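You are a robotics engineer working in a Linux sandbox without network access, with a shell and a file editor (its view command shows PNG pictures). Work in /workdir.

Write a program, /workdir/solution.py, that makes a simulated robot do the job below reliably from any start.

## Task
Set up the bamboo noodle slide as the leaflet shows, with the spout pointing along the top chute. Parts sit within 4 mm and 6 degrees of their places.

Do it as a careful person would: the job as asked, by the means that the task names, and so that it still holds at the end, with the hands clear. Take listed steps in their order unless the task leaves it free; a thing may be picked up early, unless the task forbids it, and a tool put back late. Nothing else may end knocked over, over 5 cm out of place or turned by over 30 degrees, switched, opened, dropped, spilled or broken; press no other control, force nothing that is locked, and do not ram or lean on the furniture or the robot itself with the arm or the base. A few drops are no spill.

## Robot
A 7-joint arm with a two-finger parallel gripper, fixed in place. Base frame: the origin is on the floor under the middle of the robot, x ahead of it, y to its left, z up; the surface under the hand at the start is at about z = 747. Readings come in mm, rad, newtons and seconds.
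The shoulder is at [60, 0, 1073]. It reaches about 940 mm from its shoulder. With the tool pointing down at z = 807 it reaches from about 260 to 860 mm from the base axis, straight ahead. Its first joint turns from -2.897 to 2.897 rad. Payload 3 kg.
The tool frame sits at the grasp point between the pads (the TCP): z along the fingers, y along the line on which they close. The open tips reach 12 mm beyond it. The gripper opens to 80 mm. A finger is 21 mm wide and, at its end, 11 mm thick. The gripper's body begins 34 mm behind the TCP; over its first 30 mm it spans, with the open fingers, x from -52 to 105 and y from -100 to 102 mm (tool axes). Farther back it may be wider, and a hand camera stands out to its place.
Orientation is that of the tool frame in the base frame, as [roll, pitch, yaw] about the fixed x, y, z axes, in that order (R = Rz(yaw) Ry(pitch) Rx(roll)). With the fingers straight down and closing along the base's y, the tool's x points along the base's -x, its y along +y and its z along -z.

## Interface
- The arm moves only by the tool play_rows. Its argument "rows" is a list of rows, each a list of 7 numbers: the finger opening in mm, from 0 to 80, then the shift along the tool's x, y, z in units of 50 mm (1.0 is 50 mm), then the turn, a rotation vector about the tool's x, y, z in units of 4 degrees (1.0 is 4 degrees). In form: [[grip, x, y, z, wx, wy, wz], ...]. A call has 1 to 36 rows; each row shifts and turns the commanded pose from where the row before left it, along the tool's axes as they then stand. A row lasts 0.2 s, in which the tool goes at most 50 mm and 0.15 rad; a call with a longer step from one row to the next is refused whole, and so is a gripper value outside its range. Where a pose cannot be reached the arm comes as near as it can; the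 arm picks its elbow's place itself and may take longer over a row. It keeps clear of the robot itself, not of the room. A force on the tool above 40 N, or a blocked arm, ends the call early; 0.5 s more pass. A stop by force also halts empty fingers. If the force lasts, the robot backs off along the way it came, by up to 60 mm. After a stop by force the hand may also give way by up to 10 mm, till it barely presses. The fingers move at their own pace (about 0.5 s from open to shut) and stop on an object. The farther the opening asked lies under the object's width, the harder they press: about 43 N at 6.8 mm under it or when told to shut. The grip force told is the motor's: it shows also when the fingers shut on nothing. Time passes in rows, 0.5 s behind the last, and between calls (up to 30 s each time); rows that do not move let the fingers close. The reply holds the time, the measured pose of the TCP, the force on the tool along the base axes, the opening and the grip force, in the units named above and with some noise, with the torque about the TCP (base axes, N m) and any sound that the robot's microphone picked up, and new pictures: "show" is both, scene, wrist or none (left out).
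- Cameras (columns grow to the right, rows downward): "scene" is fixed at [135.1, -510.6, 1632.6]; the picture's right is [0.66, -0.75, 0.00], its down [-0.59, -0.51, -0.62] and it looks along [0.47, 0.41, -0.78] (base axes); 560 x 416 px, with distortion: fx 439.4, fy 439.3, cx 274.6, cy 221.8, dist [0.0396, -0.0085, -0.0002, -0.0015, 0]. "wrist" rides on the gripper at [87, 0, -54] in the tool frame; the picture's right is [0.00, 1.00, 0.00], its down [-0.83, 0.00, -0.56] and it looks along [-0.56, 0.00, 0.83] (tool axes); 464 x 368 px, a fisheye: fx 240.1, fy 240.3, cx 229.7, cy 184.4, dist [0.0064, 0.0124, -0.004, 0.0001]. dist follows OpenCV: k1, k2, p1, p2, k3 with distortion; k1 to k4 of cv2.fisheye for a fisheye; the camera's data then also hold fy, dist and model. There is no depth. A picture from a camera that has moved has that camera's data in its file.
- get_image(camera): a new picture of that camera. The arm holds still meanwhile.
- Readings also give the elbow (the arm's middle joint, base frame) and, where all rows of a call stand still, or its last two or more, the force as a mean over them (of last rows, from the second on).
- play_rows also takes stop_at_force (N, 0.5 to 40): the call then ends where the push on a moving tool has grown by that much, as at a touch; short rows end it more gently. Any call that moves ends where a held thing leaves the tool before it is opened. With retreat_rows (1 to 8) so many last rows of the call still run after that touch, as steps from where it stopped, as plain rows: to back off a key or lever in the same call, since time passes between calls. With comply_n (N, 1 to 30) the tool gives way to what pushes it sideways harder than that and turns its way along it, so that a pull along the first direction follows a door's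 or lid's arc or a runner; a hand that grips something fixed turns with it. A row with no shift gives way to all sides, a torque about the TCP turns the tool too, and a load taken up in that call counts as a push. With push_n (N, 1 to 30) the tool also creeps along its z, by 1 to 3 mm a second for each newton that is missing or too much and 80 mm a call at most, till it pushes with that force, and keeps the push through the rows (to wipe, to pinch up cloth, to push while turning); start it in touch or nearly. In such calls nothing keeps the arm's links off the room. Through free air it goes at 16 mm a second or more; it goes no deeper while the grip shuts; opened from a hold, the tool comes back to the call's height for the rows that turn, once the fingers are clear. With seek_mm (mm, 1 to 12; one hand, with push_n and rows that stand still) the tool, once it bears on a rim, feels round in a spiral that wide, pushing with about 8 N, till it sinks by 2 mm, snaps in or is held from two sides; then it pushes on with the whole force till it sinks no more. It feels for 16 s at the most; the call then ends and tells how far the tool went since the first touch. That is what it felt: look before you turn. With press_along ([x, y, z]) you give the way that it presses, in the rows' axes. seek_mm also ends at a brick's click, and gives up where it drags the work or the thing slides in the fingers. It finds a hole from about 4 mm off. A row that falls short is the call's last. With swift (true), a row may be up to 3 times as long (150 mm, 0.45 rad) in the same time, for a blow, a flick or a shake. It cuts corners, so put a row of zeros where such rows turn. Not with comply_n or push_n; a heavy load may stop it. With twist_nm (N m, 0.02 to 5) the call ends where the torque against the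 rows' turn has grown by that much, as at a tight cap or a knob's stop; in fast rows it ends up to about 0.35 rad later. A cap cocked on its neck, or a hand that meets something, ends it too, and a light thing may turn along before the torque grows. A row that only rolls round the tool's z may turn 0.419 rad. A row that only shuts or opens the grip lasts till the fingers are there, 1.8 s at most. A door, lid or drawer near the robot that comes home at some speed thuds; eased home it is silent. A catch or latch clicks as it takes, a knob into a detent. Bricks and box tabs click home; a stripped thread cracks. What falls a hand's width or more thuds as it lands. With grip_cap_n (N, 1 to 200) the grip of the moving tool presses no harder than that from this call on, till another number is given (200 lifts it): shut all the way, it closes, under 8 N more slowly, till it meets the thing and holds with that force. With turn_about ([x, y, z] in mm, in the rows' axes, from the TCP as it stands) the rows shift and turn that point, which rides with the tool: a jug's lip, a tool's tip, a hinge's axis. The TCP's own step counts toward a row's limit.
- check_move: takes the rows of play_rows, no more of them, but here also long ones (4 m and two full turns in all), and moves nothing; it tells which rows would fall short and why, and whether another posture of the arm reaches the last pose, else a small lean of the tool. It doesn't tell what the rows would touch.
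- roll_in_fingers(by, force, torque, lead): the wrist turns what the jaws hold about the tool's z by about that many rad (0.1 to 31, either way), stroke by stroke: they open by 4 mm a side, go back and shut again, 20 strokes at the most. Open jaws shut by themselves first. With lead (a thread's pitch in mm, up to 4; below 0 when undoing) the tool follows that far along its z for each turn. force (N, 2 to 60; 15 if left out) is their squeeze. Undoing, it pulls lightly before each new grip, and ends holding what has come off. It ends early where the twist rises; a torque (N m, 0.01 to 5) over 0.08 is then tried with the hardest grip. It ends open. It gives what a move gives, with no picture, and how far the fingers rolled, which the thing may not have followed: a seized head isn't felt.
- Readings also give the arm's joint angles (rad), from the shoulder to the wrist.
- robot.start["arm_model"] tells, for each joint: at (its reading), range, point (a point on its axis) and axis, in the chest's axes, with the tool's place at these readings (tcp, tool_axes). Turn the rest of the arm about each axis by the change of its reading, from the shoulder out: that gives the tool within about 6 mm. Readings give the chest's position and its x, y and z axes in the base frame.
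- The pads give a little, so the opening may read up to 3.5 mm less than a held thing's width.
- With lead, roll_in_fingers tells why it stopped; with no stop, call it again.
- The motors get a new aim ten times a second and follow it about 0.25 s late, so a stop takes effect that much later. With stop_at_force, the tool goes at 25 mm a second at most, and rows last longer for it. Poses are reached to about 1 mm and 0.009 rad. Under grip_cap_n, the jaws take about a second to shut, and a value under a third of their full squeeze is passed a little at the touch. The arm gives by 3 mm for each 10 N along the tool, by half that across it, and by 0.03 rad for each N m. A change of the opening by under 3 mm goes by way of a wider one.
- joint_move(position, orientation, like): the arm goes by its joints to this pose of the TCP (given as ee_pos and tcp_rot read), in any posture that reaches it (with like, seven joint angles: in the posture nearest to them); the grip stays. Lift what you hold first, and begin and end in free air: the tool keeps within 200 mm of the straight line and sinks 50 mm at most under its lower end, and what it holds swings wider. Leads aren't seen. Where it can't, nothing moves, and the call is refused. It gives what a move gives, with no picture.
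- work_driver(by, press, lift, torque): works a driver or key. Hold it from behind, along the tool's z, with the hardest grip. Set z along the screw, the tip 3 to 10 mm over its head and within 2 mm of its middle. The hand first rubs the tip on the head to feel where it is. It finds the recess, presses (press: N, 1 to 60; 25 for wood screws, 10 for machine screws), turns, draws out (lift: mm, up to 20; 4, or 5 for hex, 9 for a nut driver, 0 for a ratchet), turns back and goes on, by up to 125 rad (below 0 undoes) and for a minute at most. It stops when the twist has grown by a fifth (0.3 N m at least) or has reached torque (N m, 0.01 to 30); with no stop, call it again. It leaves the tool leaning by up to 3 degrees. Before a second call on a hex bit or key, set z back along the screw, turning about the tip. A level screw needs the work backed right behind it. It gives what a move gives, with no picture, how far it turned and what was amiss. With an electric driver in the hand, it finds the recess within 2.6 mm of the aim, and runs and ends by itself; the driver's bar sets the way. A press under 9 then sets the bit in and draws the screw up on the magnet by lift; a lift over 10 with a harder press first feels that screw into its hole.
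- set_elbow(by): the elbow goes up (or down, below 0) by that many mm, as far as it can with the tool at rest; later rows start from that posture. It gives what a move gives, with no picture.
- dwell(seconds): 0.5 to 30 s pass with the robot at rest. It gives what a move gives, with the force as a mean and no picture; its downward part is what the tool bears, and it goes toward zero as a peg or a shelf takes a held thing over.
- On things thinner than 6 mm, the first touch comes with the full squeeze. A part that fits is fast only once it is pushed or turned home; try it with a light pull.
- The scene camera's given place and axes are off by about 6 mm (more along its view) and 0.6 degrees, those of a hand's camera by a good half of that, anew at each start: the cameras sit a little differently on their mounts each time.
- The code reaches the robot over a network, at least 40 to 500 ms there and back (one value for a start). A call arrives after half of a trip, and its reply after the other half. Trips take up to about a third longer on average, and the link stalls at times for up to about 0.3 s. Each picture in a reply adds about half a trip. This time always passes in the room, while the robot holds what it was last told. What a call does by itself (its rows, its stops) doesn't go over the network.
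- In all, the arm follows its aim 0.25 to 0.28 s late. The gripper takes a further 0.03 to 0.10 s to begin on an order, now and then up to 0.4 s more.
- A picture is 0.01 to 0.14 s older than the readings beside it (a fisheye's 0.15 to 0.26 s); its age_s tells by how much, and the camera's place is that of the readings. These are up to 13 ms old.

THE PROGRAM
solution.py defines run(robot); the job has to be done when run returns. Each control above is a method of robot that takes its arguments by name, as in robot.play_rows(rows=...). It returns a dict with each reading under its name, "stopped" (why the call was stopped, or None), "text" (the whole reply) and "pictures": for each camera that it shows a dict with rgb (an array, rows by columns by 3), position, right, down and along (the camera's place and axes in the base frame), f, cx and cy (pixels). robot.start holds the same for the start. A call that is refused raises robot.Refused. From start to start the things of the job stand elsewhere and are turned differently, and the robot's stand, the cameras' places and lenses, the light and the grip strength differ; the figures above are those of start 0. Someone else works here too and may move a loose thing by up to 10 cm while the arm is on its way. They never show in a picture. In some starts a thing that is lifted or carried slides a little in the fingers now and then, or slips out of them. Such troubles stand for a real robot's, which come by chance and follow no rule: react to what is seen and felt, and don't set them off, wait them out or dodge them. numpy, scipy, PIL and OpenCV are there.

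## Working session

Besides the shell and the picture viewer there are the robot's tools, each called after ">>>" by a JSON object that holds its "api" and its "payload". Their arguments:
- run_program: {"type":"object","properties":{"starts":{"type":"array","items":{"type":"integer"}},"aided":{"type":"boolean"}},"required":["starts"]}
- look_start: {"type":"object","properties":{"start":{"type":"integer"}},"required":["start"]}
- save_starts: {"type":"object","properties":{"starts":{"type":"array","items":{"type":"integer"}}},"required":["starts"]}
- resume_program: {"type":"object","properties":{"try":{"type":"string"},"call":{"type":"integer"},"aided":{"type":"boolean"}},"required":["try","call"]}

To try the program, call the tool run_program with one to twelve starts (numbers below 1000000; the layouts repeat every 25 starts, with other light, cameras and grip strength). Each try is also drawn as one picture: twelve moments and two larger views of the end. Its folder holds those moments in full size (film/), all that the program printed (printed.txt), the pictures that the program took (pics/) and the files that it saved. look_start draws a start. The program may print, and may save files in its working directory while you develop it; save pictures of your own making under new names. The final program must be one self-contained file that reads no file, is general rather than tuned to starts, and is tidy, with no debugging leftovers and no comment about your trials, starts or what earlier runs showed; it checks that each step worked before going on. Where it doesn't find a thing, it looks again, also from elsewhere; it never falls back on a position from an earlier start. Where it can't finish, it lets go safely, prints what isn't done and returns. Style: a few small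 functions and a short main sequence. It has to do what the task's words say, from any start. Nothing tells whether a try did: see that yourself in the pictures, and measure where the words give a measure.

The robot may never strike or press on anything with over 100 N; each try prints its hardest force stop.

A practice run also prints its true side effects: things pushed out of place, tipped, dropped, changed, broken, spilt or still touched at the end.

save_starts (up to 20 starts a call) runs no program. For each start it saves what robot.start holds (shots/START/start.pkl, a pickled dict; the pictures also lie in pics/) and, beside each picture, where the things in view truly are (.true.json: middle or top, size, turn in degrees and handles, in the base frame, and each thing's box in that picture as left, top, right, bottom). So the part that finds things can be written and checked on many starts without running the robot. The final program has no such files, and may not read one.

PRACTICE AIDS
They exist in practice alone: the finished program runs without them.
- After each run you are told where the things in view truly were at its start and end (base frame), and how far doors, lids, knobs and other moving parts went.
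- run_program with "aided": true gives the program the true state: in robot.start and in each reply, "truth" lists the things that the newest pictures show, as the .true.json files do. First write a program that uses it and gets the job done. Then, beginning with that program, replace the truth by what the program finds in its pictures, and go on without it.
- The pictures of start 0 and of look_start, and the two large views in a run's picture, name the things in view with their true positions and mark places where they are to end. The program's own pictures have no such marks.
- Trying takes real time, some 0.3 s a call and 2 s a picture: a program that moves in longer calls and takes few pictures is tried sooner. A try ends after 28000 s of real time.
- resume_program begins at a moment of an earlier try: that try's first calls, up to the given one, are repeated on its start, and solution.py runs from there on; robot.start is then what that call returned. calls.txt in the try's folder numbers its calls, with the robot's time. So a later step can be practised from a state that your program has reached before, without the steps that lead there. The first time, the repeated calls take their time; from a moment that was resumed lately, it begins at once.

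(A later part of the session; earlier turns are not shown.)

```bash
cd /workdir && wc -l src/*.py && cat src/a_model.py src/b_view.py
```

```text
  293 src/a_model.py
  207 src/b_view.py
  134 src/c_find.py
  221 src/d_plan.py
   75 src/e_arm.py
  208 src/f_survey.py
  307 src/g_job.py
 1445 total
"""Sets up the bamboo noodle slide in the leaflet's order.

Parts are found by fitting their outlines to the hand camera's pictures. Each is gripped where the
hand has room, measured in the fingers, fed into its place by touch and looked at again.
Lengths are in mm, angles in rad, and a pose is a 4 x 4 matrix in the base frame.
"""
from collections import Counter, namedtuple
from contextlib import suppress
from dataclasses import dataclass
from functools import cache
from itertools import islice, product

import cv2
import numpy as np
from numpy.linalg import inv, norm
from scipy.spatial.transform import Rotation

# ---------------------------------------------------------------- geometry

UP = np.array([0.0, 0.0, 1.0])
DEG = np.pi / 180


def pose(at=(0, 0, 0), yaw=0.0, pitch=0.0, roll=0.0):
    T = np.eye(4)
    T[:3, :3] = Rotation.from_euler("xyz", [roll, pitch, yaw]).as_matrix()
    T[:3, 3] = at
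    return T


def twist(six):
    """The pose made of a shift and a rotation vector."""
    T = pose(six[:3])
    T[:3, :3] = Rotation.from_rotvec(six[3:]).as_matrix()
    return T


def untwist(T):
    return np.r_[T[:3, 3], Rotation.from_matrix(T[:3, :3]).as_rotvec()]


def shifted(T, by):
    out = T.copy()
    out[:3, 3] += by
    return out


def apply(T, points):
    return np.asarray(points, float) @ T[:3, :3].T + T[:3, 3]


def unit(v):
    return v / (norm(v, axis=-1, keepdims=True) + 1e-9)


def heading(T):
    return np.arctan2(T[1, 0], T[0, 0])


def wrap(angle):
    return (angle + np.pi) % (2 * np.pi) - np.pi


def dot(a, b):
    return (a * b).sum(axis=-1)


def angle_between(a, b):
    return np.arccos(np.clip(dot(unit(a), unit(b)), -1, 1))


def spaced(lo, hi, step):
    """Middles of equal cells that fill a range."""
    n = max(1, round((hi - lo) / step))
    return lo + (np.arange(n) + 0.5) * (hi - lo) / n


# A solid is a box, cut down to the space between two cylinders about its own z axis.
Solid = namedtuple("Solid", "T lo hi outer inner wall cap")
NO_LIMIT = 1e4


def box(lo, hi, colour=None, T=np.eye(4)):
    return Solid(T, np.array(lo, float), np.array(hi, float), NO_LIMIT, 0.0, colour, colour)


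def tube(outer, inner, z0, z1, wall=None, cap=None, T=np.eye(4), cut=NO_LIMIT):
    lo, hi = [-min(cut, outer), -outer, z0], [outer, outer, z1]
    return Solid(T, np.array(lo, float), np.array(hi, float), outer, inner, wall, cap)


def placed(solids, T):
    return [s._replace(T=T @ s.T) for s in solids]


def distance(solids, points):
    """Distance of each point from the nearest solid, below zero inside one."""
    best = np.full(len(points), np.inf)
    for s in solids:
        p = (points - s.T[:3, 3]) @ s.T[:3, :3]
        d = np.maximum(s.lo - p, p - s.hi)
        if s.outer < NO_LIMIT:
            r = np.hypot(p[:, 0], p[:, 1])
            d[:, 0] = np.maximum(d[:, 0], np.maximum(r - s.outer, s.inner - r) if s.inner else r - s.outer)
            d[:, 1] = -NO_LIMIT
        best = np.minimum(best, norm(np.maximum(d, 0), axis=1) + np.minimum(d.max(axis=1), 0))
    return best


def hidden(solids, eye, points):
    """Which points have a solid between them and the eye."""
    length = norm(points - eye, axis=1)
    rays = (points - eye) / length[:, None]
    covered = np.zeros(len(points), bool)
    for s in solids:
        o, d = (eye - s.T[:3, 3]) @ s.T[:3, :3], s.T[:3, :3].T @ rays.T + 1e-9
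        a, b = (s.lo - o)[:, None] / d, (s.hi - o)[:, None] / d
        t0, t1 = np.maximum(np.minimum(a, b).max(axis=0), 0), np.minimum(np.maximum(a, b).min(axis=0), length - 1)
        if (t1 <= t0).all():
            continue
        flat = d[0] ** 2 + d[1] ** 2
        middle = -(o[:2] @ d[:2]) / flat
        miss = o[:2] @ o[:2] - flat * middle ** 2
        halves = [np.sqrt(np.maximum(r * r - miss, 0) / flat) for r in (s.outer - 0.4, s.inner)]
        chords = [np.maximum(np.minimum(t1, middle + h) - np.maximum(t0, middle - h), 0) for h in halves]
        covered |= chords[0] - chords[1] > 0.5
    return covered


# ---------------------------------------------------------------- the things

# Colours as log(green / red), log(blue / green), both taken against the board's, with their
# spreads, and whether such a face may also end where it gets darker, or lighter.
PINE, CREAM, GREEN, STRAW, CEDAR, PEG, PAPER, GLOSS = range(8)
COLOURS = np.array([[0.00, 0.00, 0.11, 0.16, 1, 0],
                    [0.05, -0.06, 0.10, 0.20, 1, 0],
                    [0.25, -0.58, 0.15, 0.32, 0, 0],
                    [-0.06, -0.30, 0.08, 0.17, 1, 0],
                    [-0.30, -0.16, 0.13, 0.18, 1, 0],
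                    [-0.07, -0.08, 0.11, 0.20, 1, 0],
                    [0.09, 0.16, 0.07, 0.12, 1, 0],
                    [0.27, -0.38, 0.14, 0.45, 1, 1]])


def ring_rows(radius, z, inward, normal, colour, step, centre=(0, 0)):
    """Outline rows along a circle; the two directions are given as (outward, upward) parts."""
    a = spaced(0, 2 * np.pi, min(step / radius, 0.4))
    out = np.c_[np.cos(a), np.sin(a), 0 * a]
    return np.c_[out * radius + [*centre, z], out * inward[0] + UP * inward[1],
                 out * normal[0] + UP * normal[1], 0 * a + colour]


def face_rows(s, axis, side, step):
    """Outline rows along the four borders of one face of a box."""
    rows, axes, ends = [], np.eye(3), {-1: s.lo, 1: s.hi}
    for across, end in product({0, 1, 2} - {axis}, (-1, 1)):
        along = 3 - axis - across
        for t in spaced(s.lo[along], s.hi[along], step):
            p = axes[axis] * ends[side] + axes[across] * ends[end] + axes[along] * t
            rows.append(np.r_[p, -end * axes[across], side * axes[axis], s.cap])
    return np.array(rows)


def outline(s, step):
    """A solid's sharp borders: point, direction into the face, the face's normal, its colour."""
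    rows = [np.zeros((0, 10))]
    if s.outer == NO_LIMIT and s.cap is not None:
        rows.append(face_rows(s, 2, 1, step))
    elif s.outer < NO_LIMIT:
        for z, side in ((s.lo[2], -1), (s.hi[2], 1)):
            if s.wall is not None:
                rows.append(ring_rows(s.outer, z, (0, -side), (1, 0), s.wall, step))
            for radius, way in ((s.outer, -1), (s.inner, 1)):
                if radius and s.cap is not None:
                    rows.append(ring_rows(radius, z, (way, 0), (0, side), s.cap, step))
    return turned_rows(s.T, np.vstack(rows))


def turned_rows(T, rows):
    R = T[:3, :3].T
    return np.hstack([apply(T, rows[:, :3]), rows[:, 3:6] @ R, rows[:, 6:9] @ R, rows[:, 9:]])


def flanks(s, eye, step):
    """Outline rows along the two lines where a round wall turns away from the eye."""
    e = apply(inv(s.T), eye)
    away = norm(e[:2])
    if s.wall is None or away - s.outer < 0.2 * abs(e[2] - s.hi[2]):
        return np.zeros((0, 10))
    zs = spaced(s.lo[2], s.hi[2], step)
    side = np.repeat([-1, 1], len(zs))
    a = np.arctan2(e[1], e[0]) + side * np.arccos(s.outer / away)
    x, y, o = np.cos(a), np.sin(a), 0 * a
    rows = np.transpose([x * s.outer, y * s.outer, np.tile(zs, 2), -x, -y, o, side * y, -side * x, o, o + s.wall])
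    return turned_rows(s.T, rows)


def skin(s, step):
    """Points spread over a solid's outside."""
    lines = [np.linspace(a, b, int((b - a) / step) + 2) for a, b in zip(s.lo, s.hi)]
    if s.outer == NO_LIMIT:
        p = np.array(list(product(*lines)))
        return apply(s.T, p[((p == s.lo) | (p == s.hi)).any(axis=1)])
    a = np.linspace(0, 2 * np.pi, 4 * int(s.outer * 1.6 / step + 2), endpoint=False)
    rings = [(s.outer, z) for z in lines[2]] + [(s.inner, s.hi[2])] * bool(s.inner)
    p = np.vstack([np.c_[r * np.cos(a), r * np.sin(a), 0 * a + z] for r, z in rings])
    return apply(s.T, p[p[:, 0] >= s.lo[0] - 1e-6])


class Shape:
    """A kind of thing. Its origin is the middle of its foot and its z points up."""

    def __init__(self, name, solids, step=3.0, coarse=7.0, extra=()):
        self.name, self.solids, self.step = name, solids, step
        rows = np.vstack([outline(s, step) for s in solids] + list(extra))
        self.rows = rows[distance(solids, rows[:, :3] + 0.5 * rows[:, 3:6] + 0.5 * rows[:, 6:9]) > 0]
        self.points = np.vstack([skin(s, coarse) for s in solids])
        self.height = self.points[:, 2].max()
        self.middle = UP * self.height / 2
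        self.size = norm(self.points - self.middle, axis=1).max()


TABLE_Z, BOARD_THICK, BOARD_BEVEL = 747.0, 26.0, 1.4
POST_RADIUS, PEG_LENGTH = 13.0, 12.0
CHUTE_SLOPE, CHUTE_RIM = 3.45 * DEG, 52.5


def post_shape(name, height):
    shoulder = height - PEG_LENGTH
    node = np.arange(35, shoulder, 46)[-1]
    solids = [tube(POST_RADIUS, 0, 0, shoulder, GREEN, GLOSS),
              tube(5, 0, shoulder, height - 1, PEG), tube(4.4, 0, shoulder, height, None, PEG)]
    return Shape(name + " post", solids,
                 extra=[ring_rows(13.6, node + 0.7 * side, (0, side), (1, 0), GLOSS, 3) for side in (-1, 1)])


def cup_shape(name, height, *more):
    return Shape(name, [tube(24, 20, 0, height, GREEN, CREAM), tube(22, 0, 0, 5), *more])


def chute_shape(name, length, feet, cut=4):
    """Water runs along x, from the closed end to the open one."""
    end, rim = length / 2, pose((1.4, 0, CHUTE_RIM), pitch=CHUTE_SLOPE)
    axis = rim @ pose(-UP * cut, pitch=90 * DEG)
    arcs = np.vstack([ring_rows(20, end, (0, -1), (-1, 0), CREAM, 3), ring_rows(24, end, (-1, 0), (0, 1), CREAM, 3)])
    solids = [tube(24, 20, -end, end, T=axis, cut=cut), tube(20, 0, -end + 3, -end + 7, T=axis, cut=cut),
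              box((-end, -24, -1), (end, -20, 0), CREAM, rim), box((-end, 20, -1), (end, 24, 0), CREAM, rim),
              box((-end + 3, -20, -1), (-end + 7, 20, 0), CREAM, rim)]
    solids += [box((x - 14, -25, 0), (x + 14, 25, 30 - x * CHUTE_SLOPE)) for x in (-feet, feet)]
    return Shape(name, solids, step=4.0, extra=[turned_rows(axis, arcs[arcs[:, 0] > 0])])


TUB = Shape("tub", [tube(52, 47.2, 0, 50, None, CEDAR), tube(50, 0, 0, 6)])
SIEVE = Shape("sieve", [tube(56, 52, 28, 42, STRAW, STRAW), tube(44, 38, 14, 28), tube(37, 0, 0, 14)])
CUP = cup_shape("dipping cup", 55)
SPOUT_CUP = cup_shape("spout cup", 78, tube(4, 0, 24, 62, STRAW, STRAW, pose(UP * 30, pitch=98 * DEG)))
SHORTEST, SHORT, TALL, TALLEST = POSTS = [
    post_shape(*kind) for kind in (("shortest", 70), ("short", 116), ("tall", 162), ("tallest", 212))]
LONG_CHUTE, SHORT_CHUTE = CHUTES = chute_shape("long chute", 270, 60), chute_shape("short chute", 170, 40)
TURN_MATTERS = (*CHUTES, SPOUT_CUP)

HOLES = ([(-125, -55, 53), (-20, 3, 25), (60, 3, 25)]
         + [(x, y, 13.5) for x, y in ((-20, -70), (100, -70), (145, -15), (145, 65), (60, 75), (-60, 75), (-170, 75))])
BOARD = Shape("board", [box((-200, -120, 0), (200, 120, BOARD_THICK - BOARD_BEVEL), PINE)], step=8.0, coarse=10.0,
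              extra=[ring_rows(r, BOARD_THICK - BOARD_BEVEL, (1, 0), (0, 1), PINE, 5.0, (x, y)) for x, y, r in HOLES])
HOLDER, HOLDER_FLOOR = Shape("holder", [box((-195, -24, 0), (195, 24, 20))], coarse=10.0), 4.0
LEAFLET_LEAN, LEAFLET_SLANT = 28 * DEG, 297.0
LEAFLET = Shape("leaflet", [box((-210, 0, -2), (210, LEAFLET_SLANT, 0), PAPER, pose(roll=90 * DEG - LEAFLET_LEAN))],
                step=8.0, coarse=12.0)


def fingers(opening):
    """The two fingers in the tool frame, thicker towards their roots."""
    parts = []
    for side, (z0, z1, thick) in product((-1, 1), ((0, 12, 12), (-12, 0, 17), (-23, -12, 22), (-34, -23, 27))):
        y0, y1 = sorted((side * opening / 2, side * (opening / 2 + thick)))
        parts.append(box((-10.5, y0, z0), (10.5, y1, z1)))
    return parts


PALM_SEEN = box((-23, -102, -55), (23, 102, -38))
HAND = [box((-23, -102, -55), (23, 102, -34)), box((-32, -102, -105), (32, 102, -55)), box((-53, -18, -92), (-20, 18, -45)),
        box((72, -14, -80), (108, 14, -40)), box((20, -6, -105), (90, 6, -60)),
        box((-44, -92, -150), (44, 92, -105)), tube(52, 0, -290, -105)]

# The leaflet's steps: the part, its place on the board, its height over the sockets' floor and its turn.
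SOCKET_FLOOR = 8.0
STEPS = [(shape, pose((x, y, SOCKET_FLOOR + z), turn * DEG)) for shape, x, y, z, turn in (
    (TUB, -125, -55, 0, 0), (SIEVE, -125, -55, 22, 0), (CUP, -20, 3, 0, 0), (CUP, 60, 3, 0, 0),
    (SHORTEST, -20, -70, 0, 0), (SHORTEST, 100, -70, 0, 0), (SHORT, 145, -15, 0, 0), (SHORT, 145, 65, 0, 0),
    (TALL, 60, 75, 0, 0), (TALL, -60, 75, 0, 0), (TALLEST, -170, 75, 0, 0),
    (LONG_CHUTE, 40, -70, 58, 180), (SHORT_CHUTE, 145, 25, 104, -90), (LONG_CHUTE, 0, 75, 150, 0),
    (SPOUT_CUP, -170, 75, 200, 0))]


# ---------------------------------------------------------------- pictures

@dataclass(eq=False)
class Thing:
    shape: Shape
    T: np.ndarray
    failed_holds: tuple = ()

    def solids(self):
        return placed(self.shape.solids, self.T)

    def points(self):
        return apply(self.T, self.shape.points)

    def middle(self):
        return apply(self.T, self.shape.middle)


class Camera:
    """What is learnt about one camera: the error of its mount and the board's colour in it."""

    def __init__(self):
        self.mount, self.tint = np.eye(4), np.array([-0.11, -0.25], np.float32)


def tool_pose(reading):
    roll, pitch, yaw = reading["tcp_rot"]
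    return pose(reading["ee_pos"], yaw, pitch, roll)


class View:
    """One picture, with the hand as it stood then."""

    def __init__(self, reading, name, camera):
        self.lens, self.camera, self.tool = reading["pictures"][name], camera, tool_pose(reading)
        self.given = pose(self.lens["position"])
        self.given[:3, :3] = Rotation.from_matrix(
            np.transpose([self.lens[k] for k in ("right", "down", "along")])).as_matrix()
        self.rgb = cv2.GaussianBlur(self.lens["rgb"].astype(np.float32), (0, 0), 0.6)
        self.fisheye = self.lens["model"] == "fisheye"
        self.hand = placed(fingers(reading["gripper_width"]) + ([PALM_SEEN] if self.fisheye else HAND), self.tool)

    @property
    def T(self):
        return self.given @ self.camera.mount

    def project(self, points):
        T, lens, k = self.T, self.lens, self.lens["dist"]
        x, y, z = np.moveaxis((points - T[:3, 3]) @ T[:3, :3], -1, 0)
        if self.fisheye:
            r = np.hypot(x, y) + 1e-9
            a = np.arctan2(r, z)
            scale = a * np.polyval([k[3], k[2], k[1], k[0], 1], a * a) / r
            u, v = x * scale, y * scale
        else:
            x, y = (np.clip(c / np.maximum(z, 1), -1.2, 1.2) for c in (x, y))
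            r = x * x + y * y
            scale = np.polyval([k[4], k[1], k[0], 1], r) + 2 * (k[2] * y + k[3] * x)
            u, v = x * scale + k[3] * r, y * scale + k[2] * r
        return np.stack([u * lens["f"] + lens["cx"], v * lens["fy"] + lens["cy"]], -1)

    def inside(self, uv):
        half = np.array(self.rgb.shape[1::-1]) / 2
        framed = (np.abs(uv - half) < half - 4).all(axis=-1)
        return framed & (norm(uv - half, axis=-1) < 245) if self.fisheye else framed

    def sees(self, points, solids=()):
        seen = self.inside(self.project(points))
        seen[seen] = ~hidden([*self.hand, *solids], self.T[:3, 3], points[seen])
        return seen

    def sample(self, uv):
        """Colours at a two-dimensional array of picture points."""
        return cv2.remap(self.rgb, uv.astype(np.float32), None, cv2.INTER_LINEAR, borderMode=cv2.BORDER_REPLICATE)

    def likeness(self, rgb, colour):
        """How well colours suit the given kind, from 0 to 1."""
        c = COLOURS[colour]
        off = (chroma(rgb) - self.camera.tint - c[..., :2]) / c[..., 2:4]
        return np.exp(-0.5 * (off ** 2).sum(axis=-1) ** 2 / 2)


def chroma(rgb):
    return np.diff(np.log(rgb + 4), axis=-1)


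def visible_rows(thing, view, solids):
    eye = view.T[:3, 3]
    round_walls = [s for s in thing.solids() if s.outer < NO_LIMIT]
    rows = turned_rows(thing.T, thing.shape.rows)
    rows = rows[(unit(eye - rows[:, :3]) * rows[:, 6:9]).sum(axis=1) > 0.2]
    rows = np.vstack([rows] + [flanks(s, eye, thing.shape.step) for s in round_walls])
    return rows[view.sees(rows[:, :3], thing.solids() + solids)]


def find_edges(view, rows, reach):
    """Looks across the outline for each row's edge, up to reach (mm) away.

    Gives how far off it lies (px), how clear it is, and how that offset follows the point (px / mm).
    """
    p, inward, colour = rows[:, :3], rows[:, 3:6], rows[:, 9].astype(int)[:, None]
    uv = view.project(p)
    slopes = np.stack([view.project(p + 0.1 * e) - uv for e in np.eye(3)], -1) / 0.1
    across = unit(np.einsum("nij,nj->ni", slopes, np.cross(inward, rows[:, 6:9]))[:, ::-1] * [1, -1])
    follow = np.einsum("ni,nij->nj", across, slopes)
    outward = -np.sign((follow * inward).sum(axis=1))[:, None]
    across, follow = across * outward, follow * outward
    spread = np.clip(reach * norm(follow, axis=1), 1.5, 30)[:, None]
    steps = np.arange(-np.ceil(spread.max()) - 2.5, np.ceil(spread.max()) + 2.6, 0.5)
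    line = view.sample(uv[:, None] + across[:, None] * steps[:, None])
    change = norm(line[:, 4:-2] - line[:, 2:-4], axis=2)
    before, peak, after = change[:, :-2], change[:, 1:-1], change[:, 2:]
    own, other, steps = line[:, 1:-7], line[:, 7:-1], steps[4:-4]
    light, dark = own.mean(axis=2) + 10, other.mean(axis=2) + 10
    shade = np.maximum(COLOURS[colour, 4] * (1 - dark / light), COLOURS[colour, 5] * (1 - light / dark))
    differs = np.maximum(1 - view.likeness(other, colour), np.minimum(8 * shade, 1))
    clear = np.tanh(12 * peak / (light + dark + 60)) * view.likeness(own, colour) * differs
    clear *= (peak >= before) & (peak > after) & (np.abs(steps) <= spread)
    pick = np.arange(len(p)), (clear * np.exp(-(steps / spread) ** 2)).argmax(axis=1)
    fine = 0.25 * (after - before)[pick] / np.maximum((2 * peak - before - after)[pick], 1e-6)
    return steps[pick[1]] + np.clip(fine, -0.25, 0.25), clear[pick], follow


def edge_terms(thing, view, solids, reach):
    """The outline's points, their offsets, weights and slopes, and how well each is borne out."""
    rows = visible_rows(thing, view, solids)
    if not len(rows):
        return rows, np.zeros(0), np.zeros(0), np.zeros((0, 3)), np.zeros(0)
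    offset, clear, follow = find_edges(view, rows, reach)
    slack = np.maximum(0.4 * reach * norm(follow, axis=1), 0.6)
    weight = clear / (1 + (offset / slack) ** 2)
    near = np.abs(offset) < np.maximum(1.2, 0.9 * norm(follow, axis=1))
    return rows, offset, weight, follow, near * np.minimum(2 * clear, 1)


def slopes_about(T, rows, follow):
    """How the offsets follow a twist of the frame T."""
    R = T[:3, :3]
    return np.c_[follow @ R, np.cross(rows[:, :3] - T[:3, 3], follow) @ R]


def solids_near(things, spot, radius):
    return [s for t in things if norm(t.middle() - spot) < radius + t.shape.size for s in t.solids()]


def support(thing, rows, borne):
    """The share of an outline that the pictures bear out; each colour counts, and each end of a chute."""
    own = turned_rows(inv(thing.T), rows)
    across = np.abs(np.cross(own[:, 3:6], own[:, 6:9])[:, 0]) < 0.5
    kinds = np.where(across & (thing.shape in CHUTES), np.sign(own[:, 0]) - 2, rows[:, 9])
    shares = [borne[kinds == kind].mean() + 0.02 for kind in np.unique(kinds)]
    weights = [np.sqrt((kinds == kind).sum()) * (3 if kind < 0 else 1) for kind in np.unique(kinds)]
    return float(np.exp(np.average(np.log(shares), weights=weights))) if len(rows) >= 12 else 0.0


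ON_TABLE = np.array([30, 30, 0.01, 1e-4, 1e-4, 0.5])
UPRIGHT = np.array([3, 3, 1, 1e-4, 1e-4, 0.5])
STANDING = np.array([5, 5, 1, 0.004, 0.004, 0.02])
IN_HAND = np.array([2, 1.5, 2, 0.008, 0.02, 0.008])
LEANING = np.array([3, 3, 2, 0.03, 0.03, 0.1])
ANYHOW = np.array([30, 30, 5, 0.1, 0.1, 0.5])
Fit = namedtuple("Fit", "thing support count merit")


def fit(thing, views, others=(), play=ON_TABLE, reaches=(8, 5, 3, 2, 1), pivot=None):
    """Moves a thing onto its edges. Play is how far it may be off along and about the pivot's axes."""
    pivot = pose(thing.middle()) if pivot is None else pivot
    solids, grip, state = solids_near(others, thing.middle(), 200), inv(pivot) @ thing.T, np.zeros(6)
    for reach in (*reaches, reaches[-1]):
        frame = pivot @ twist(state)
        guess = Thing(thing.shape, frame @ grip)
        rows, offset, weight, follow, borne = map(
            np.concatenate, zip(*[edge_terms(guess, v, solids, reach) for v in views]))
        J = slopes_about(frame, rows, follow)
        step = np.linalg.solve(J.T * weight @ J + np.diag(play ** -2.0), J.T * weight @ offset - state / play ** 2)
        state = untwist(twist(state) @ twist(step))
    share = support(guess, rows, borne)
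    return Fit(Thing(thing.shape, pivot @ twist(state) @ grip), share, len(rows), share * borne.sum())


def best_of(fits):
    return max(fits, key=lambda f: f.merit, default=Fit(None, 0.0, 0, 0.0))


def calibrate(board, views, others=(), reaches=(10, 7, 4, 2, 1.5, 1, 1), board_play=ON_TABLE):
    """Finds the board's place and the error of one camera's mount together."""
    camera, solids = views[0].camera, [s for t in others for s in t.solids()]
    play = np.r_[board_play, 3, 3, 3, 0.01, 0.01, 0.01]
    for reach in reaches:
        H = np.diag(play ** -2.0)
        g = -np.r_[np.zeros(6), untwist(camera.mount)] / play ** 2
        for view in views:
            rows, offset, weight, follow, _ = edge_terms(board, view, solids, reach)
            J = np.c_[slopes_about(board.T, rows, follow), -slopes_about(view.T, rows, follow)]
            H, g = H + J.T * weight @ J, g + J.T * weight @ offset
        step = np.linalg.solve(H, g)
        board.T, camera.mount = board.T @ twist(step[:6]), camera.mount @ twist(step[6:])


def learn_tint(board, views):
    spots = apply(board.T, [(x, y, BOARD_THICK) for x in range(-120, 121, 20) for y in (42, 103)])
    colours = np.vstack([v.sample(v.project(spots)[None])[0][v.sees(spots)] for v in views])
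    colours = colours[colours[:, 0] < 235]
    if len(colours) > 10:
        views[0].camera.tint = np.median(chroma(colours), axis=0)
```

```bash
cd /workdir && cat src/c_find.py
```

```text
# ---------------------------------------------------------------- finding things

CELL = 2.5


class Chart:
    """The pictures laid over a patch of the table, as colour borders at any height above it."""

    def __init__(self, views, T, half_x, half_y):
        self.views, self.T, self.layers, self.looks, self.found = views, T, {}, {}, {}
        xs, ys = np.arange(-half_x, half_x, CELL), np.arange(-half_y, half_y, CELL)
        self.cells = np.dstack([*np.meshgrid(xs, ys), np.zeros((len(ys), len(xs)))])
        self.masks = [self.free_pixels(view) for view in views]

    @staticmethod
    def free_pixels(view):
        mask = view.inside(np.dstack(np.meshgrid(*map(np.arange, view.rgb.shape[1::-1])))).astype(np.uint8)
        for s in view.hand:
            for u, v in view.project(skin(s, 3)).astype(int).tolist():
                cv2.circle(mask, (u, v), 7 if view.fisheye else 3, 0, -1)
        return mask

    def look(self, index, colour):
        if (index, colour) not in self.looks:
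            view = self.views[index]
            like, light = view.likeness(view.rgb, colour), view.rgb.mean(axis=2) + 10
            if COLOURS[colour, 4] > COLOURS[colour, 5]:
                like = like * np.clip(light / cv2.GaussianBlur(light, (0, 0), 9) - 0.4, 0, 1.2)
            self.looks[index, colour] = like.astype(np.float32)
        return self.looks[index, colour]

    def borders(self, height, colour):
        """The way in which a colour sets in at each cell, as an x and a y part."""
        if (height, colour) not in self.layers:
            total, count = 0, 0.5
            coarse = apply(self.T, self.cells + UP * height)[::2, ::2]
            for i, view in enumerate(self.views):
                uv = cv2.pyrUp(view.project(coarse).astype(np.float32), dstsize=self.cells.shape[1::-1])
                seen = cv2.remap(self.masks[i], uv, None, cv2.INTER_NEAREST)
                dy, dx = np.gradient(cv2.remap(self.look(i, colour), uv, None, cv2.INTER_LINEAR))
                total, count = total + seen * np.array([dx, dy]) / (np.hypot(dx, dy) + 0.15), count + seen
            self.layers[height, colour] = [np.pad(part, 130).astype(np.float32) for part in total / count]
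        return self.layers[height, colour]

    def scores(self, rows):
        h, w = self.cells.shape[:2]
        total = np.zeros((h, w), np.float32)
        for x, y, z, dx, dy, *_, colour in rows.tolist():
            i, j = 130 + round(y / CELL), 130 + round(x / CELL)
            for part, way in zip(self.borders(5 * round(z / 5), int(colour)), (dx, dy)):
                cv2.scaleAdd(part[i:i + h, j:j + w], way, total, total)
        return total / max(len(rows), 1)

    def guesses(self, shape, rest, yaw_step, number):
        """The likeliest poses of a shape that lies as the rest pose says."""
        key = shape, rest.tobytes()
        if key not in self.found:
            self.found[key] = self.peaks(shape, rest, yaw_step)
        return self.found[key][:number]

    def peaks(self, shape, rest, yaw_step):
        eye = np.array([1.0, 0, 3000])
        solids = placed(shape.solids, rest)
        rows = np.vstack([turned_rows(rest, shape.rows)] + [flanks(s, eye, shape.step) for s in solids])
        rows = rows[(rows[:, 8] > 0.3) & (rows[:, 2] < 230) & ~hidden(solids, eye, rows[:, :3])]
        rows = rows[np.linspace(0, len(rows) - 1, min(len(rows), 120)).astype(int)]
        best, best_yaw = np.full(self.cells.shape[:2], -1, np.float32), np.zeros(self.cells.shape[:2])
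        for yaw in np.arange(0, 360, yaw_step) * DEG:
            score = self.scores(turned_rows(pose(yaw=yaw), rows))
            best_yaw[score > best] = yaw
            best = np.maximum(best, score)
        peaks = np.argwhere((best == cv2.dilate(best, np.ones((9, 9)))) & (best > 0.4 * best.max()))
        peaks = sorted(map(tuple, peaks), key=lambda cell: -best[cell])[:40]
        return [Thing(shape, self.T @ pose(self.cells[cell], best_yaw[cell]) @ rest) for cell in peaks]


def find_board(view, around, half):
    chart = Chart([view], pose((*around, TABLE_Z)), *half)
    fits = [fit(guess, [view], reaches=(12, 8, 5, 3)) for guess in chart.guesses(BOARD, np.eye(4), 3, 5)]
    return max(fits, key=lambda f: f.support)


def best_views(thing, views, others, number=3):
    """The pictures that show most of a thing, and from nearest."""
    solids = solids_near(others, thing.middle(), 200)
    points = thing.points()[::max(1, len(thing.shape.points) // 40)]
    return sorted(views, key=lambda v: -v.sees(points, solids).mean() / norm(v.T[:3, 3] - thing.middle()))[:number]


def lies(part):
    return part.T[2, 2] < 0.7


def lookalikes(thing):
    """Poses, in its own frame, in which a thing can be mistaken for itself."""
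    shape, flips = thing.shape, [np.eye(4)]
    if shape in CHUTES:
        return [pose((x, 0, 0), yaw) for x in (-14, -7, 0, 7, 14) for yaw in (0, np.pi)]
    if lies(thing):
        flips.append(pose(UP * shape.height, roll=np.pi))
    if shape is SPOUT_CUP:
        return [T @ pose(yaw=yaw) for T in flips for yaw in np.arange(0, 360, 12) * DEG]
    return [pose(UP * z) @ T for T in flips for z in ((-12, -6, 0, 6, 12) if lies(thing) else [0])]


def settle(thing, views, others, play):
    """The best fit near a rough pose."""
    trials = [fit(Thing(thing.shape, thing.T @ T), views, others, play, (4, 2)) for T in lookalikes(thing)]
    return fit(best_of(trials).thing, views, others, play, (3, 2, 1))


def overlaps(thing, others):
    """Whether a thing would share its space with one of the others."""
    points, near = thing.points()[::2], [t for t in others if norm(t.middle() - thing.middle()) < 400]
    return any((distance(t.solids(), points) < (-3 if t.shape is BOARD else 1)).mean() > 0.03 for t in near)


def floats(thing, others):
    points = thing.points()
    return points[:, 2].min() > TABLE_Z + 6 and distance(solids_near(others, thing.middle(), 150), points).min() > 5


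def search(chart, shape, others, rests, play=ON_TABLE):
    """The likeliest thing of a shape that lies as one of the rest poses says and isn't one of the others."""
    guesses = []
    for rest in rests:
        yaw_step = 360 if rest[2, 2] ** 2 > 0.999 and shape not in (LEAFLET, *CHUTES) else min(500 / shape.size, 12)
        guesses += islice((g for g in chart.guesses(shape, rest, yaw_step, 40) if not overlaps(g, others)), 4)
    fits = [fit(g, best_views(g, chart.views, others), others, play, (8, 5, 3, 2)) for g in guesses]
    fits = [f for f in fits if not overlaps(f.thing, others) and not floats(f.thing, others)]
    fits = sorted(fits, key=lambda f: -f.merit)[:2 + len(rests) // 6]
    return best_of(settle(f.thing, best_views(f.thing, chart.views, others), others, play) for f in fits)
```

```bash
cd /workdir && cat src/d_plan.py
```

```text
# ---------------------------------------------------------------- where the hand can go

SHOULDER = np.array([60.0, 0.0, 1073.0])
UPPER_ARM, FOREARM, WRIST_BEHIND, WRIST_ASIDE = 326.6, 392.8, 214.0, 88.0
WRIST_AND_FOREARM = [tube(66, 0, -140, 65, T=pose(roll=90 * DEG)), box((-300, -70, -66), (0, 140, 66))]
DOWNWARD = np.diag([-1.0, 1, -1, 1])
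AMPLE, OVER_LOW_THINGS = 30.0, TABLE_Z + 92


def hand_pose(at, yaw=0.0, lean=0.0, roll=0.0):
    """Fingers down and leaning towards the yaw's direction, with the camera on the opposite side."""
    return pose(at, yaw, -lean, roll) @ DOWNWARD


Posture = namedtuple("Posture", "stretch swivel roll wrist")


def posture(Ts):
    """For tool poses, with the elbow up: the arm's stretch, the forearm's swivel, the hand's roll, the wrist's pose."""
    x, y, z, tcp = np.moveaxis(np.asarray(Ts)[..., :3, :], -1, 0)
    wrist = behind = tcp - WRIST_BEHIND * z - SHOULDER
    for _ in range(4):
        stretch = norm(wrist, axis=-1, keepdims=True)
        bend = np.arccos(np.minimum(1, (stretch ** 2 + FOREARM ** 2 - UPPER_ARM ** 2) / (2 * stretch * FOREARM)))
        rise, ahead = np.arcsin(wrist[..., 2:] / stretch) - bend, unit(wrist * [1, 1, 0])
        forearm, above = np.cos(rise) * ahead + np.sin(rise) * UP, np.cos(rise) * UP - np.sin(rise) * ahead
        out = unit(forearm - dot(forearm, z)[..., None] * z)
        wrist = behind - WRIST_ASIDE * out
    left, frames = np.cross(out, z), np.array(Ts)
    frames[..., :3, :] = np.stack([forearm, left, np.cross(forearm, left), wrist + SHOULDER], -1)
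    roll = wrap(np.arctan2(dot(out, y), -dot(out, x)) + 45 * DEG) - 45 * DEG
    return Posture(norm(wrist, axis=-1), angle_between(frames[..., :3, 2], above), roll, frames)


def ease(Ts):
    """Room left to the arm's nearest limit, in degrees or the like."""
    stretch, swivel, roll, wrist = posture(Ts)
    bend = angle_between(wrist[..., :3, 0], np.asarray(Ts)[..., :3, 2])
    return np.min([(719 - stretch) * 1.5, stretch - 250, 75 - swivel / DEG, 158 - abs(roll / DEG + 45), 2 * bend / DEG], axis=0)


def corners_of(solids):
    return np.vstack([apply(s.T, list(product(*zip(s.lo, s.hi)))) for s in solids])


def room(solids, points, Ts):
    """For each tool pose, the gap from solids that ride with the tool to the table and a cloud of points."""
    corners = corners_of(solids)
    lo, hi, gaps = corners.min(axis=0) - AMPLE, corners.max(axis=0) + AMPLE, []
    for T in Ts:
        p = (points - T[:3, 3]) @ T[:3, :3]
        gaps.append(p[((p > lo) & (p < hi)).all(axis=1)])
    every = np.split(distance(solids, np.vstack(gaps)), np.cumsum([len(p) for p in gaps])[:-1])
    return np.array([d.min(initial=min(AMPLE, apply(T, corners)[:, 2].min() - TABLE_Z)) for d, T in zip(every, Ts)])


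def forearm_room(Ts, points):
    return room(WRIST_AND_FOREARM, points[points[:, 2] > OVER_LOW_THINGS - 20], posture(Ts).wrist)


def hand_room(Ts, opening, points):
    """The fingers, which the camera sees, may pass closer than the hand; the forearm needs more room."""
    return np.min([3 * room(fingers(opening), points, Ts) + 2, room(HAND, points, Ts), forearm_room(Ts, points)], axis=0)


def cloud(things):
    return np.vstack([t.points() for t in things])


def polar(T):
    """Distance, bearing, height, and the hand's three angles with its turn counted as the wrist does."""
    x, y, z = T[:3, 3]
    roll, pitch, yaw = Rotation.from_matrix((T @ DOWNWARD)[:3, :3]).as_euler("xyz")
    bearing, wrist = np.arctan2(y, x), posture(T).roll
    return np.array([np.hypot(x, y), bearing, z, wrap(yaw - bearing + wrist) - wrist, -pitch, roll])


def from_polar(c):
    return hand_pose((c[0] * np.cos(c[1]), c[0] * np.sin(c[1]), c[2]), c[1] + c[3], c[4], c[5])


def sweep(stops, step=35.0):
    """Poses through polar places, each within one row of the last."""
    poses = []
    for a, b in zip(stops, stops[1:]):
        d = b - a
        n = int(max(norm([d[0], d[1] * max(a[0], b[0]), d[2]]) / step, (abs(d[1] + d[3]) + norm(d[4:])) / 0.13)) + 1
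        poses += [from_polar(a + d * (i + 1) / n) for i in range(n)]
    return poses


def raised(c, height):
    """A polar place lifted to a height, or as near to it as the arm gets."""
    places = [np.r_[c[:2], z, c[3:]] for z in np.linspace(c[2], max(height, c[2]), 12)]
    return places[int(np.cumprod(ease([from_polar(p) for p in places[1:]]) > 6).sum())]


def route(start, goal, solids, points):
    """A way up and across to above the goal that keeps the solids clear; in a pinch it draws the arm in."""
    a, b, ways = polar(start), polar(goal), []
    hang = max(T[2, 3] - apply(T, corners_of(solids))[:, 2].min() for T in (start, goal))
    lowest = max(min(a[2], b[2]), OVER_LOW_THINGS + hang)
    for height, drawn_in in product(np.arange(lowest, 1300, 25), (False, True)):
        stops = [raised(c, height) for c in (a, b)]
        if drawn_in:
            stops[1:1] = [np.r_[min(c[0], 600), c[1], max(height, c[2]), c[3], 0, 0] for c in stops]
        across = sweep(stops, 15)
        if ease(across).min() > 3:
            ways.append((min(room(solids, points, across).min(), forearm_room(across, points).min()), [a, *stops]))
            if ways[-1][0] > 22:
                break
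    gap, stops = max(ways, key=lambda way: way[0], default=(0, None))
    return sweep(stops) if gap > 5 else None


# A hold is the tool's pose in a part's frame, with the jaws' opening on the way in and the part's width.
Hold = namedtuple("Hold", "T opening width cost")
Stand = namedtuple("Stand", "merit gap tool")
Plan = namedtuple("Plan", "part target hold pick place gap")
LEANS = np.array([0, 12, -12, 24, -24, 33, -33, 40, -40, 47, -47]) * DEG
RIGHTING_LEANS = np.array([36, 40, 44, 48, 54]) * DEG
CROSSWISE_LEANS = np.array([0, 14, -14, 26, -26]) * DEG
FREE_SPINS = np.arange(0, 360, 10) * DEG
IN_SIGHT = 90.0  # how far behind the fingers the camera sees a held chute's end


def chute_grips(shape, rough):
    """Across the trough; rough grips, far out or tilted sideways between the feet, only do to set it down."""
    end, feet = shape.points[:, 0].max(), shape.solids[-1].hi[0] - 14
    ways = [(x, 0) for x in (0, -25, 25, -50, 50, -72, 72) if abs(x) < end - 40 or rough]
    if rough:
        ways += product((0, -feet - 30, feet + 30), np.array([14, -14, 25, -25]) * DEG)
    return [(pose((x, 0, CHUTE_RIM - 3 - x * CHUTE_SLOPE), yaw, roll=tilt) @ pose(-UP * 9 * abs(tilt)), 48,
             abs(x) / 10 + 25 * abs(tilt) + 10 * (end + x * np.cos(yaw) > IN_SIGHT and not rough))
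            for (x, tilt), yaw in product(ways, (0, np.pi))]


def grips(shape, rough):
    """Where a standing part can be gripped, as (frame, width, cost); the jaws close along the frame's y."""
    top = shape.height
    if shape in (TUB, SIEVE):
        return [(pose((0, 49.6, 46) if shape is TUB else (0, 54, 44), yaw), 5, 0) for yaw in (0, np.pi)]
    if shape in CHUTES:
        return chute_grips(shape, rough)
    if shape in POSTS:
        return [(pose(UP * (top - 25)), 26, 0), (pose(UP * (top - 17)), 26, 3)]
    yaws = FREE_SPINS[::2] if shape is SPOUT_CUP else [np.pi]
    return [(pose(UP * (top - 10), yaw), 48, 6 * (np.cos(yaw) > 0.4)) for yaw in yaws]


def fallen_grips(shape):
    """Grips on a fallen post or cup with their leans: aslant at an end to right it, or crosswise to fetch it."""
    top, width = shape.height, 2 * shape.solids[0].outer
    if shape in POSTS:
        ends, off_axis = [pose(UP * (top - 22))], 6.5
    else:
        ends, off_axis = [pose(UP * (top - 10)), pose(UP * 10, pitch=np.pi)], 2
    ways = [(T @ pose(yaw=yaw) @ pose((-off_axis, 0, 0)), RIGHTING_LEANS, 0)
            for T, yaw in product(ends, FREE_SPINS[::3] if shape is SPOUT_CUP else [0])]
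    ways += [(pose(UP * z, yaw, -90 * DEG) @ pose(UP * 4, turn), CROSSWISE_LEANS, 4 + abs(z - top / 2) / 15)
             for z, turn in product(spaced(4, top - 12 * (shape in POSTS) - 4, 22), (0, np.pi))
             for yaw in (FREE_SPINS[::3] if shape is SPOUT_CUP else [0])]
    return [((T, width, cost), lean) for T, leans, cost in ways for lean in leans]


def holds(part, rough):
    """The ways to hold a part, the best first, but for turns that leave the part as it is."""
    fallen = lies(part) and part.shape in (*POSTS, CUP, SPOUT_CUP)
    ways, found = fallen_grips(part.shape) if fallen else product(grips(part.shape, rough), LEANS), []
    for ((frame, width, cost), lean), (spare, extra) in product(ways, ((22, 0), (10, 3))):
        T = frame @ hand_pose((0, 0, 0), 0, lean)
        own = apply(inv(T), part.shape.points)
        if distance(HAND, own).min() > 5 and not (fallen and distance(fingers(width + spare), own).min() < 1):
            failures = sum(np.allclose(T, failed) for failed in part.failed_holds)
            found.append(Hold(T, width + spare, width, cost + extra + 14 * min(lean ** 2, 0.7) + 6 * failures))
    return sorted(found, key=lambda hold: hold.cost)


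def best_stand(T, shape, hold, points, lift):
    """The roomiest tool pose for a hold on a part at T; its merit is 0 at best."""
    tools = np.array([T @ pose(yaw=a) @ hold.T for a in ([0] if shape in TURN_MATTERS else FREE_SPINS)])
    slack = np.minimum(ease(tools), ease([shifted(tool, UP * lift) for tool in tools]))
    usable = (slack > 14) & (tools[:, 2, 2] < -0.55)
    if not usable.any():
        return Stand(-np.inf, 0, None)
    tools, gaps = tools[usable], hand_room(tools[usable], hold.opening, points)
    merits = -np.maximum(18 - gaps, 0) ** 2 / 12 - 8 * np.exp(-slack[usable] / 20) - 0.3 * abs(posture(tools).roll)
    best = merits.argmax()
    return Stand(merits[best] if gaps[best] > 0 else -np.inf, gaps[best], tools[best])


def lift_height(T, others):
    """How far a part at T has to rise to pass over its neighbours."""
    points = cloud([t for t in others if t.shape is not LEAFLET])
    return max(60, points[norm(points[:, :2] - T[:2, 3], axis=1) < 130, 2].max(initial=0) + 15 - T[2, 3])


def stands(T, shape, every, others):
    """Gives a function from a hold's number to its best stand on a part at T."""
    points, lift = cloud(others), lift_height(T, others)
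    near = points[norm(points[:, :2] - T[:2, 3], axis=1) < 200 + 2 * (points[:, 2] - TABLE_Z)]
    return cache(lambda i: best_stand(T, shape, every[i], near, lift))


def plans(part, targets, others, rough=False):
    """For each target, the best way of taking a part there; its gap is below zero where there is none."""
    every = holds(part, rough)
    pick = stands(part.T, part.shape, every, others)
    for target in targets:
        place, best, top = stands(target, part.shape, every, others), Plan(part, target, None, None, None, -99), -np.inf
        for i, hold in enumerate(every):
            if -hold.cost > top and pick(i).merit - hold.cost > top and pick(i).merit + place(i).merit - hold.cost > top:
                top = pick(i).merit + place(i).merit - hold.cost
                best = Plan(part, target, hold, pick(i).tool, place(i).tool, min(pick(i).gap, place(i).gap))
        yield best


def plan(part, target, others):
    return next(plans(part, [target], others))
```

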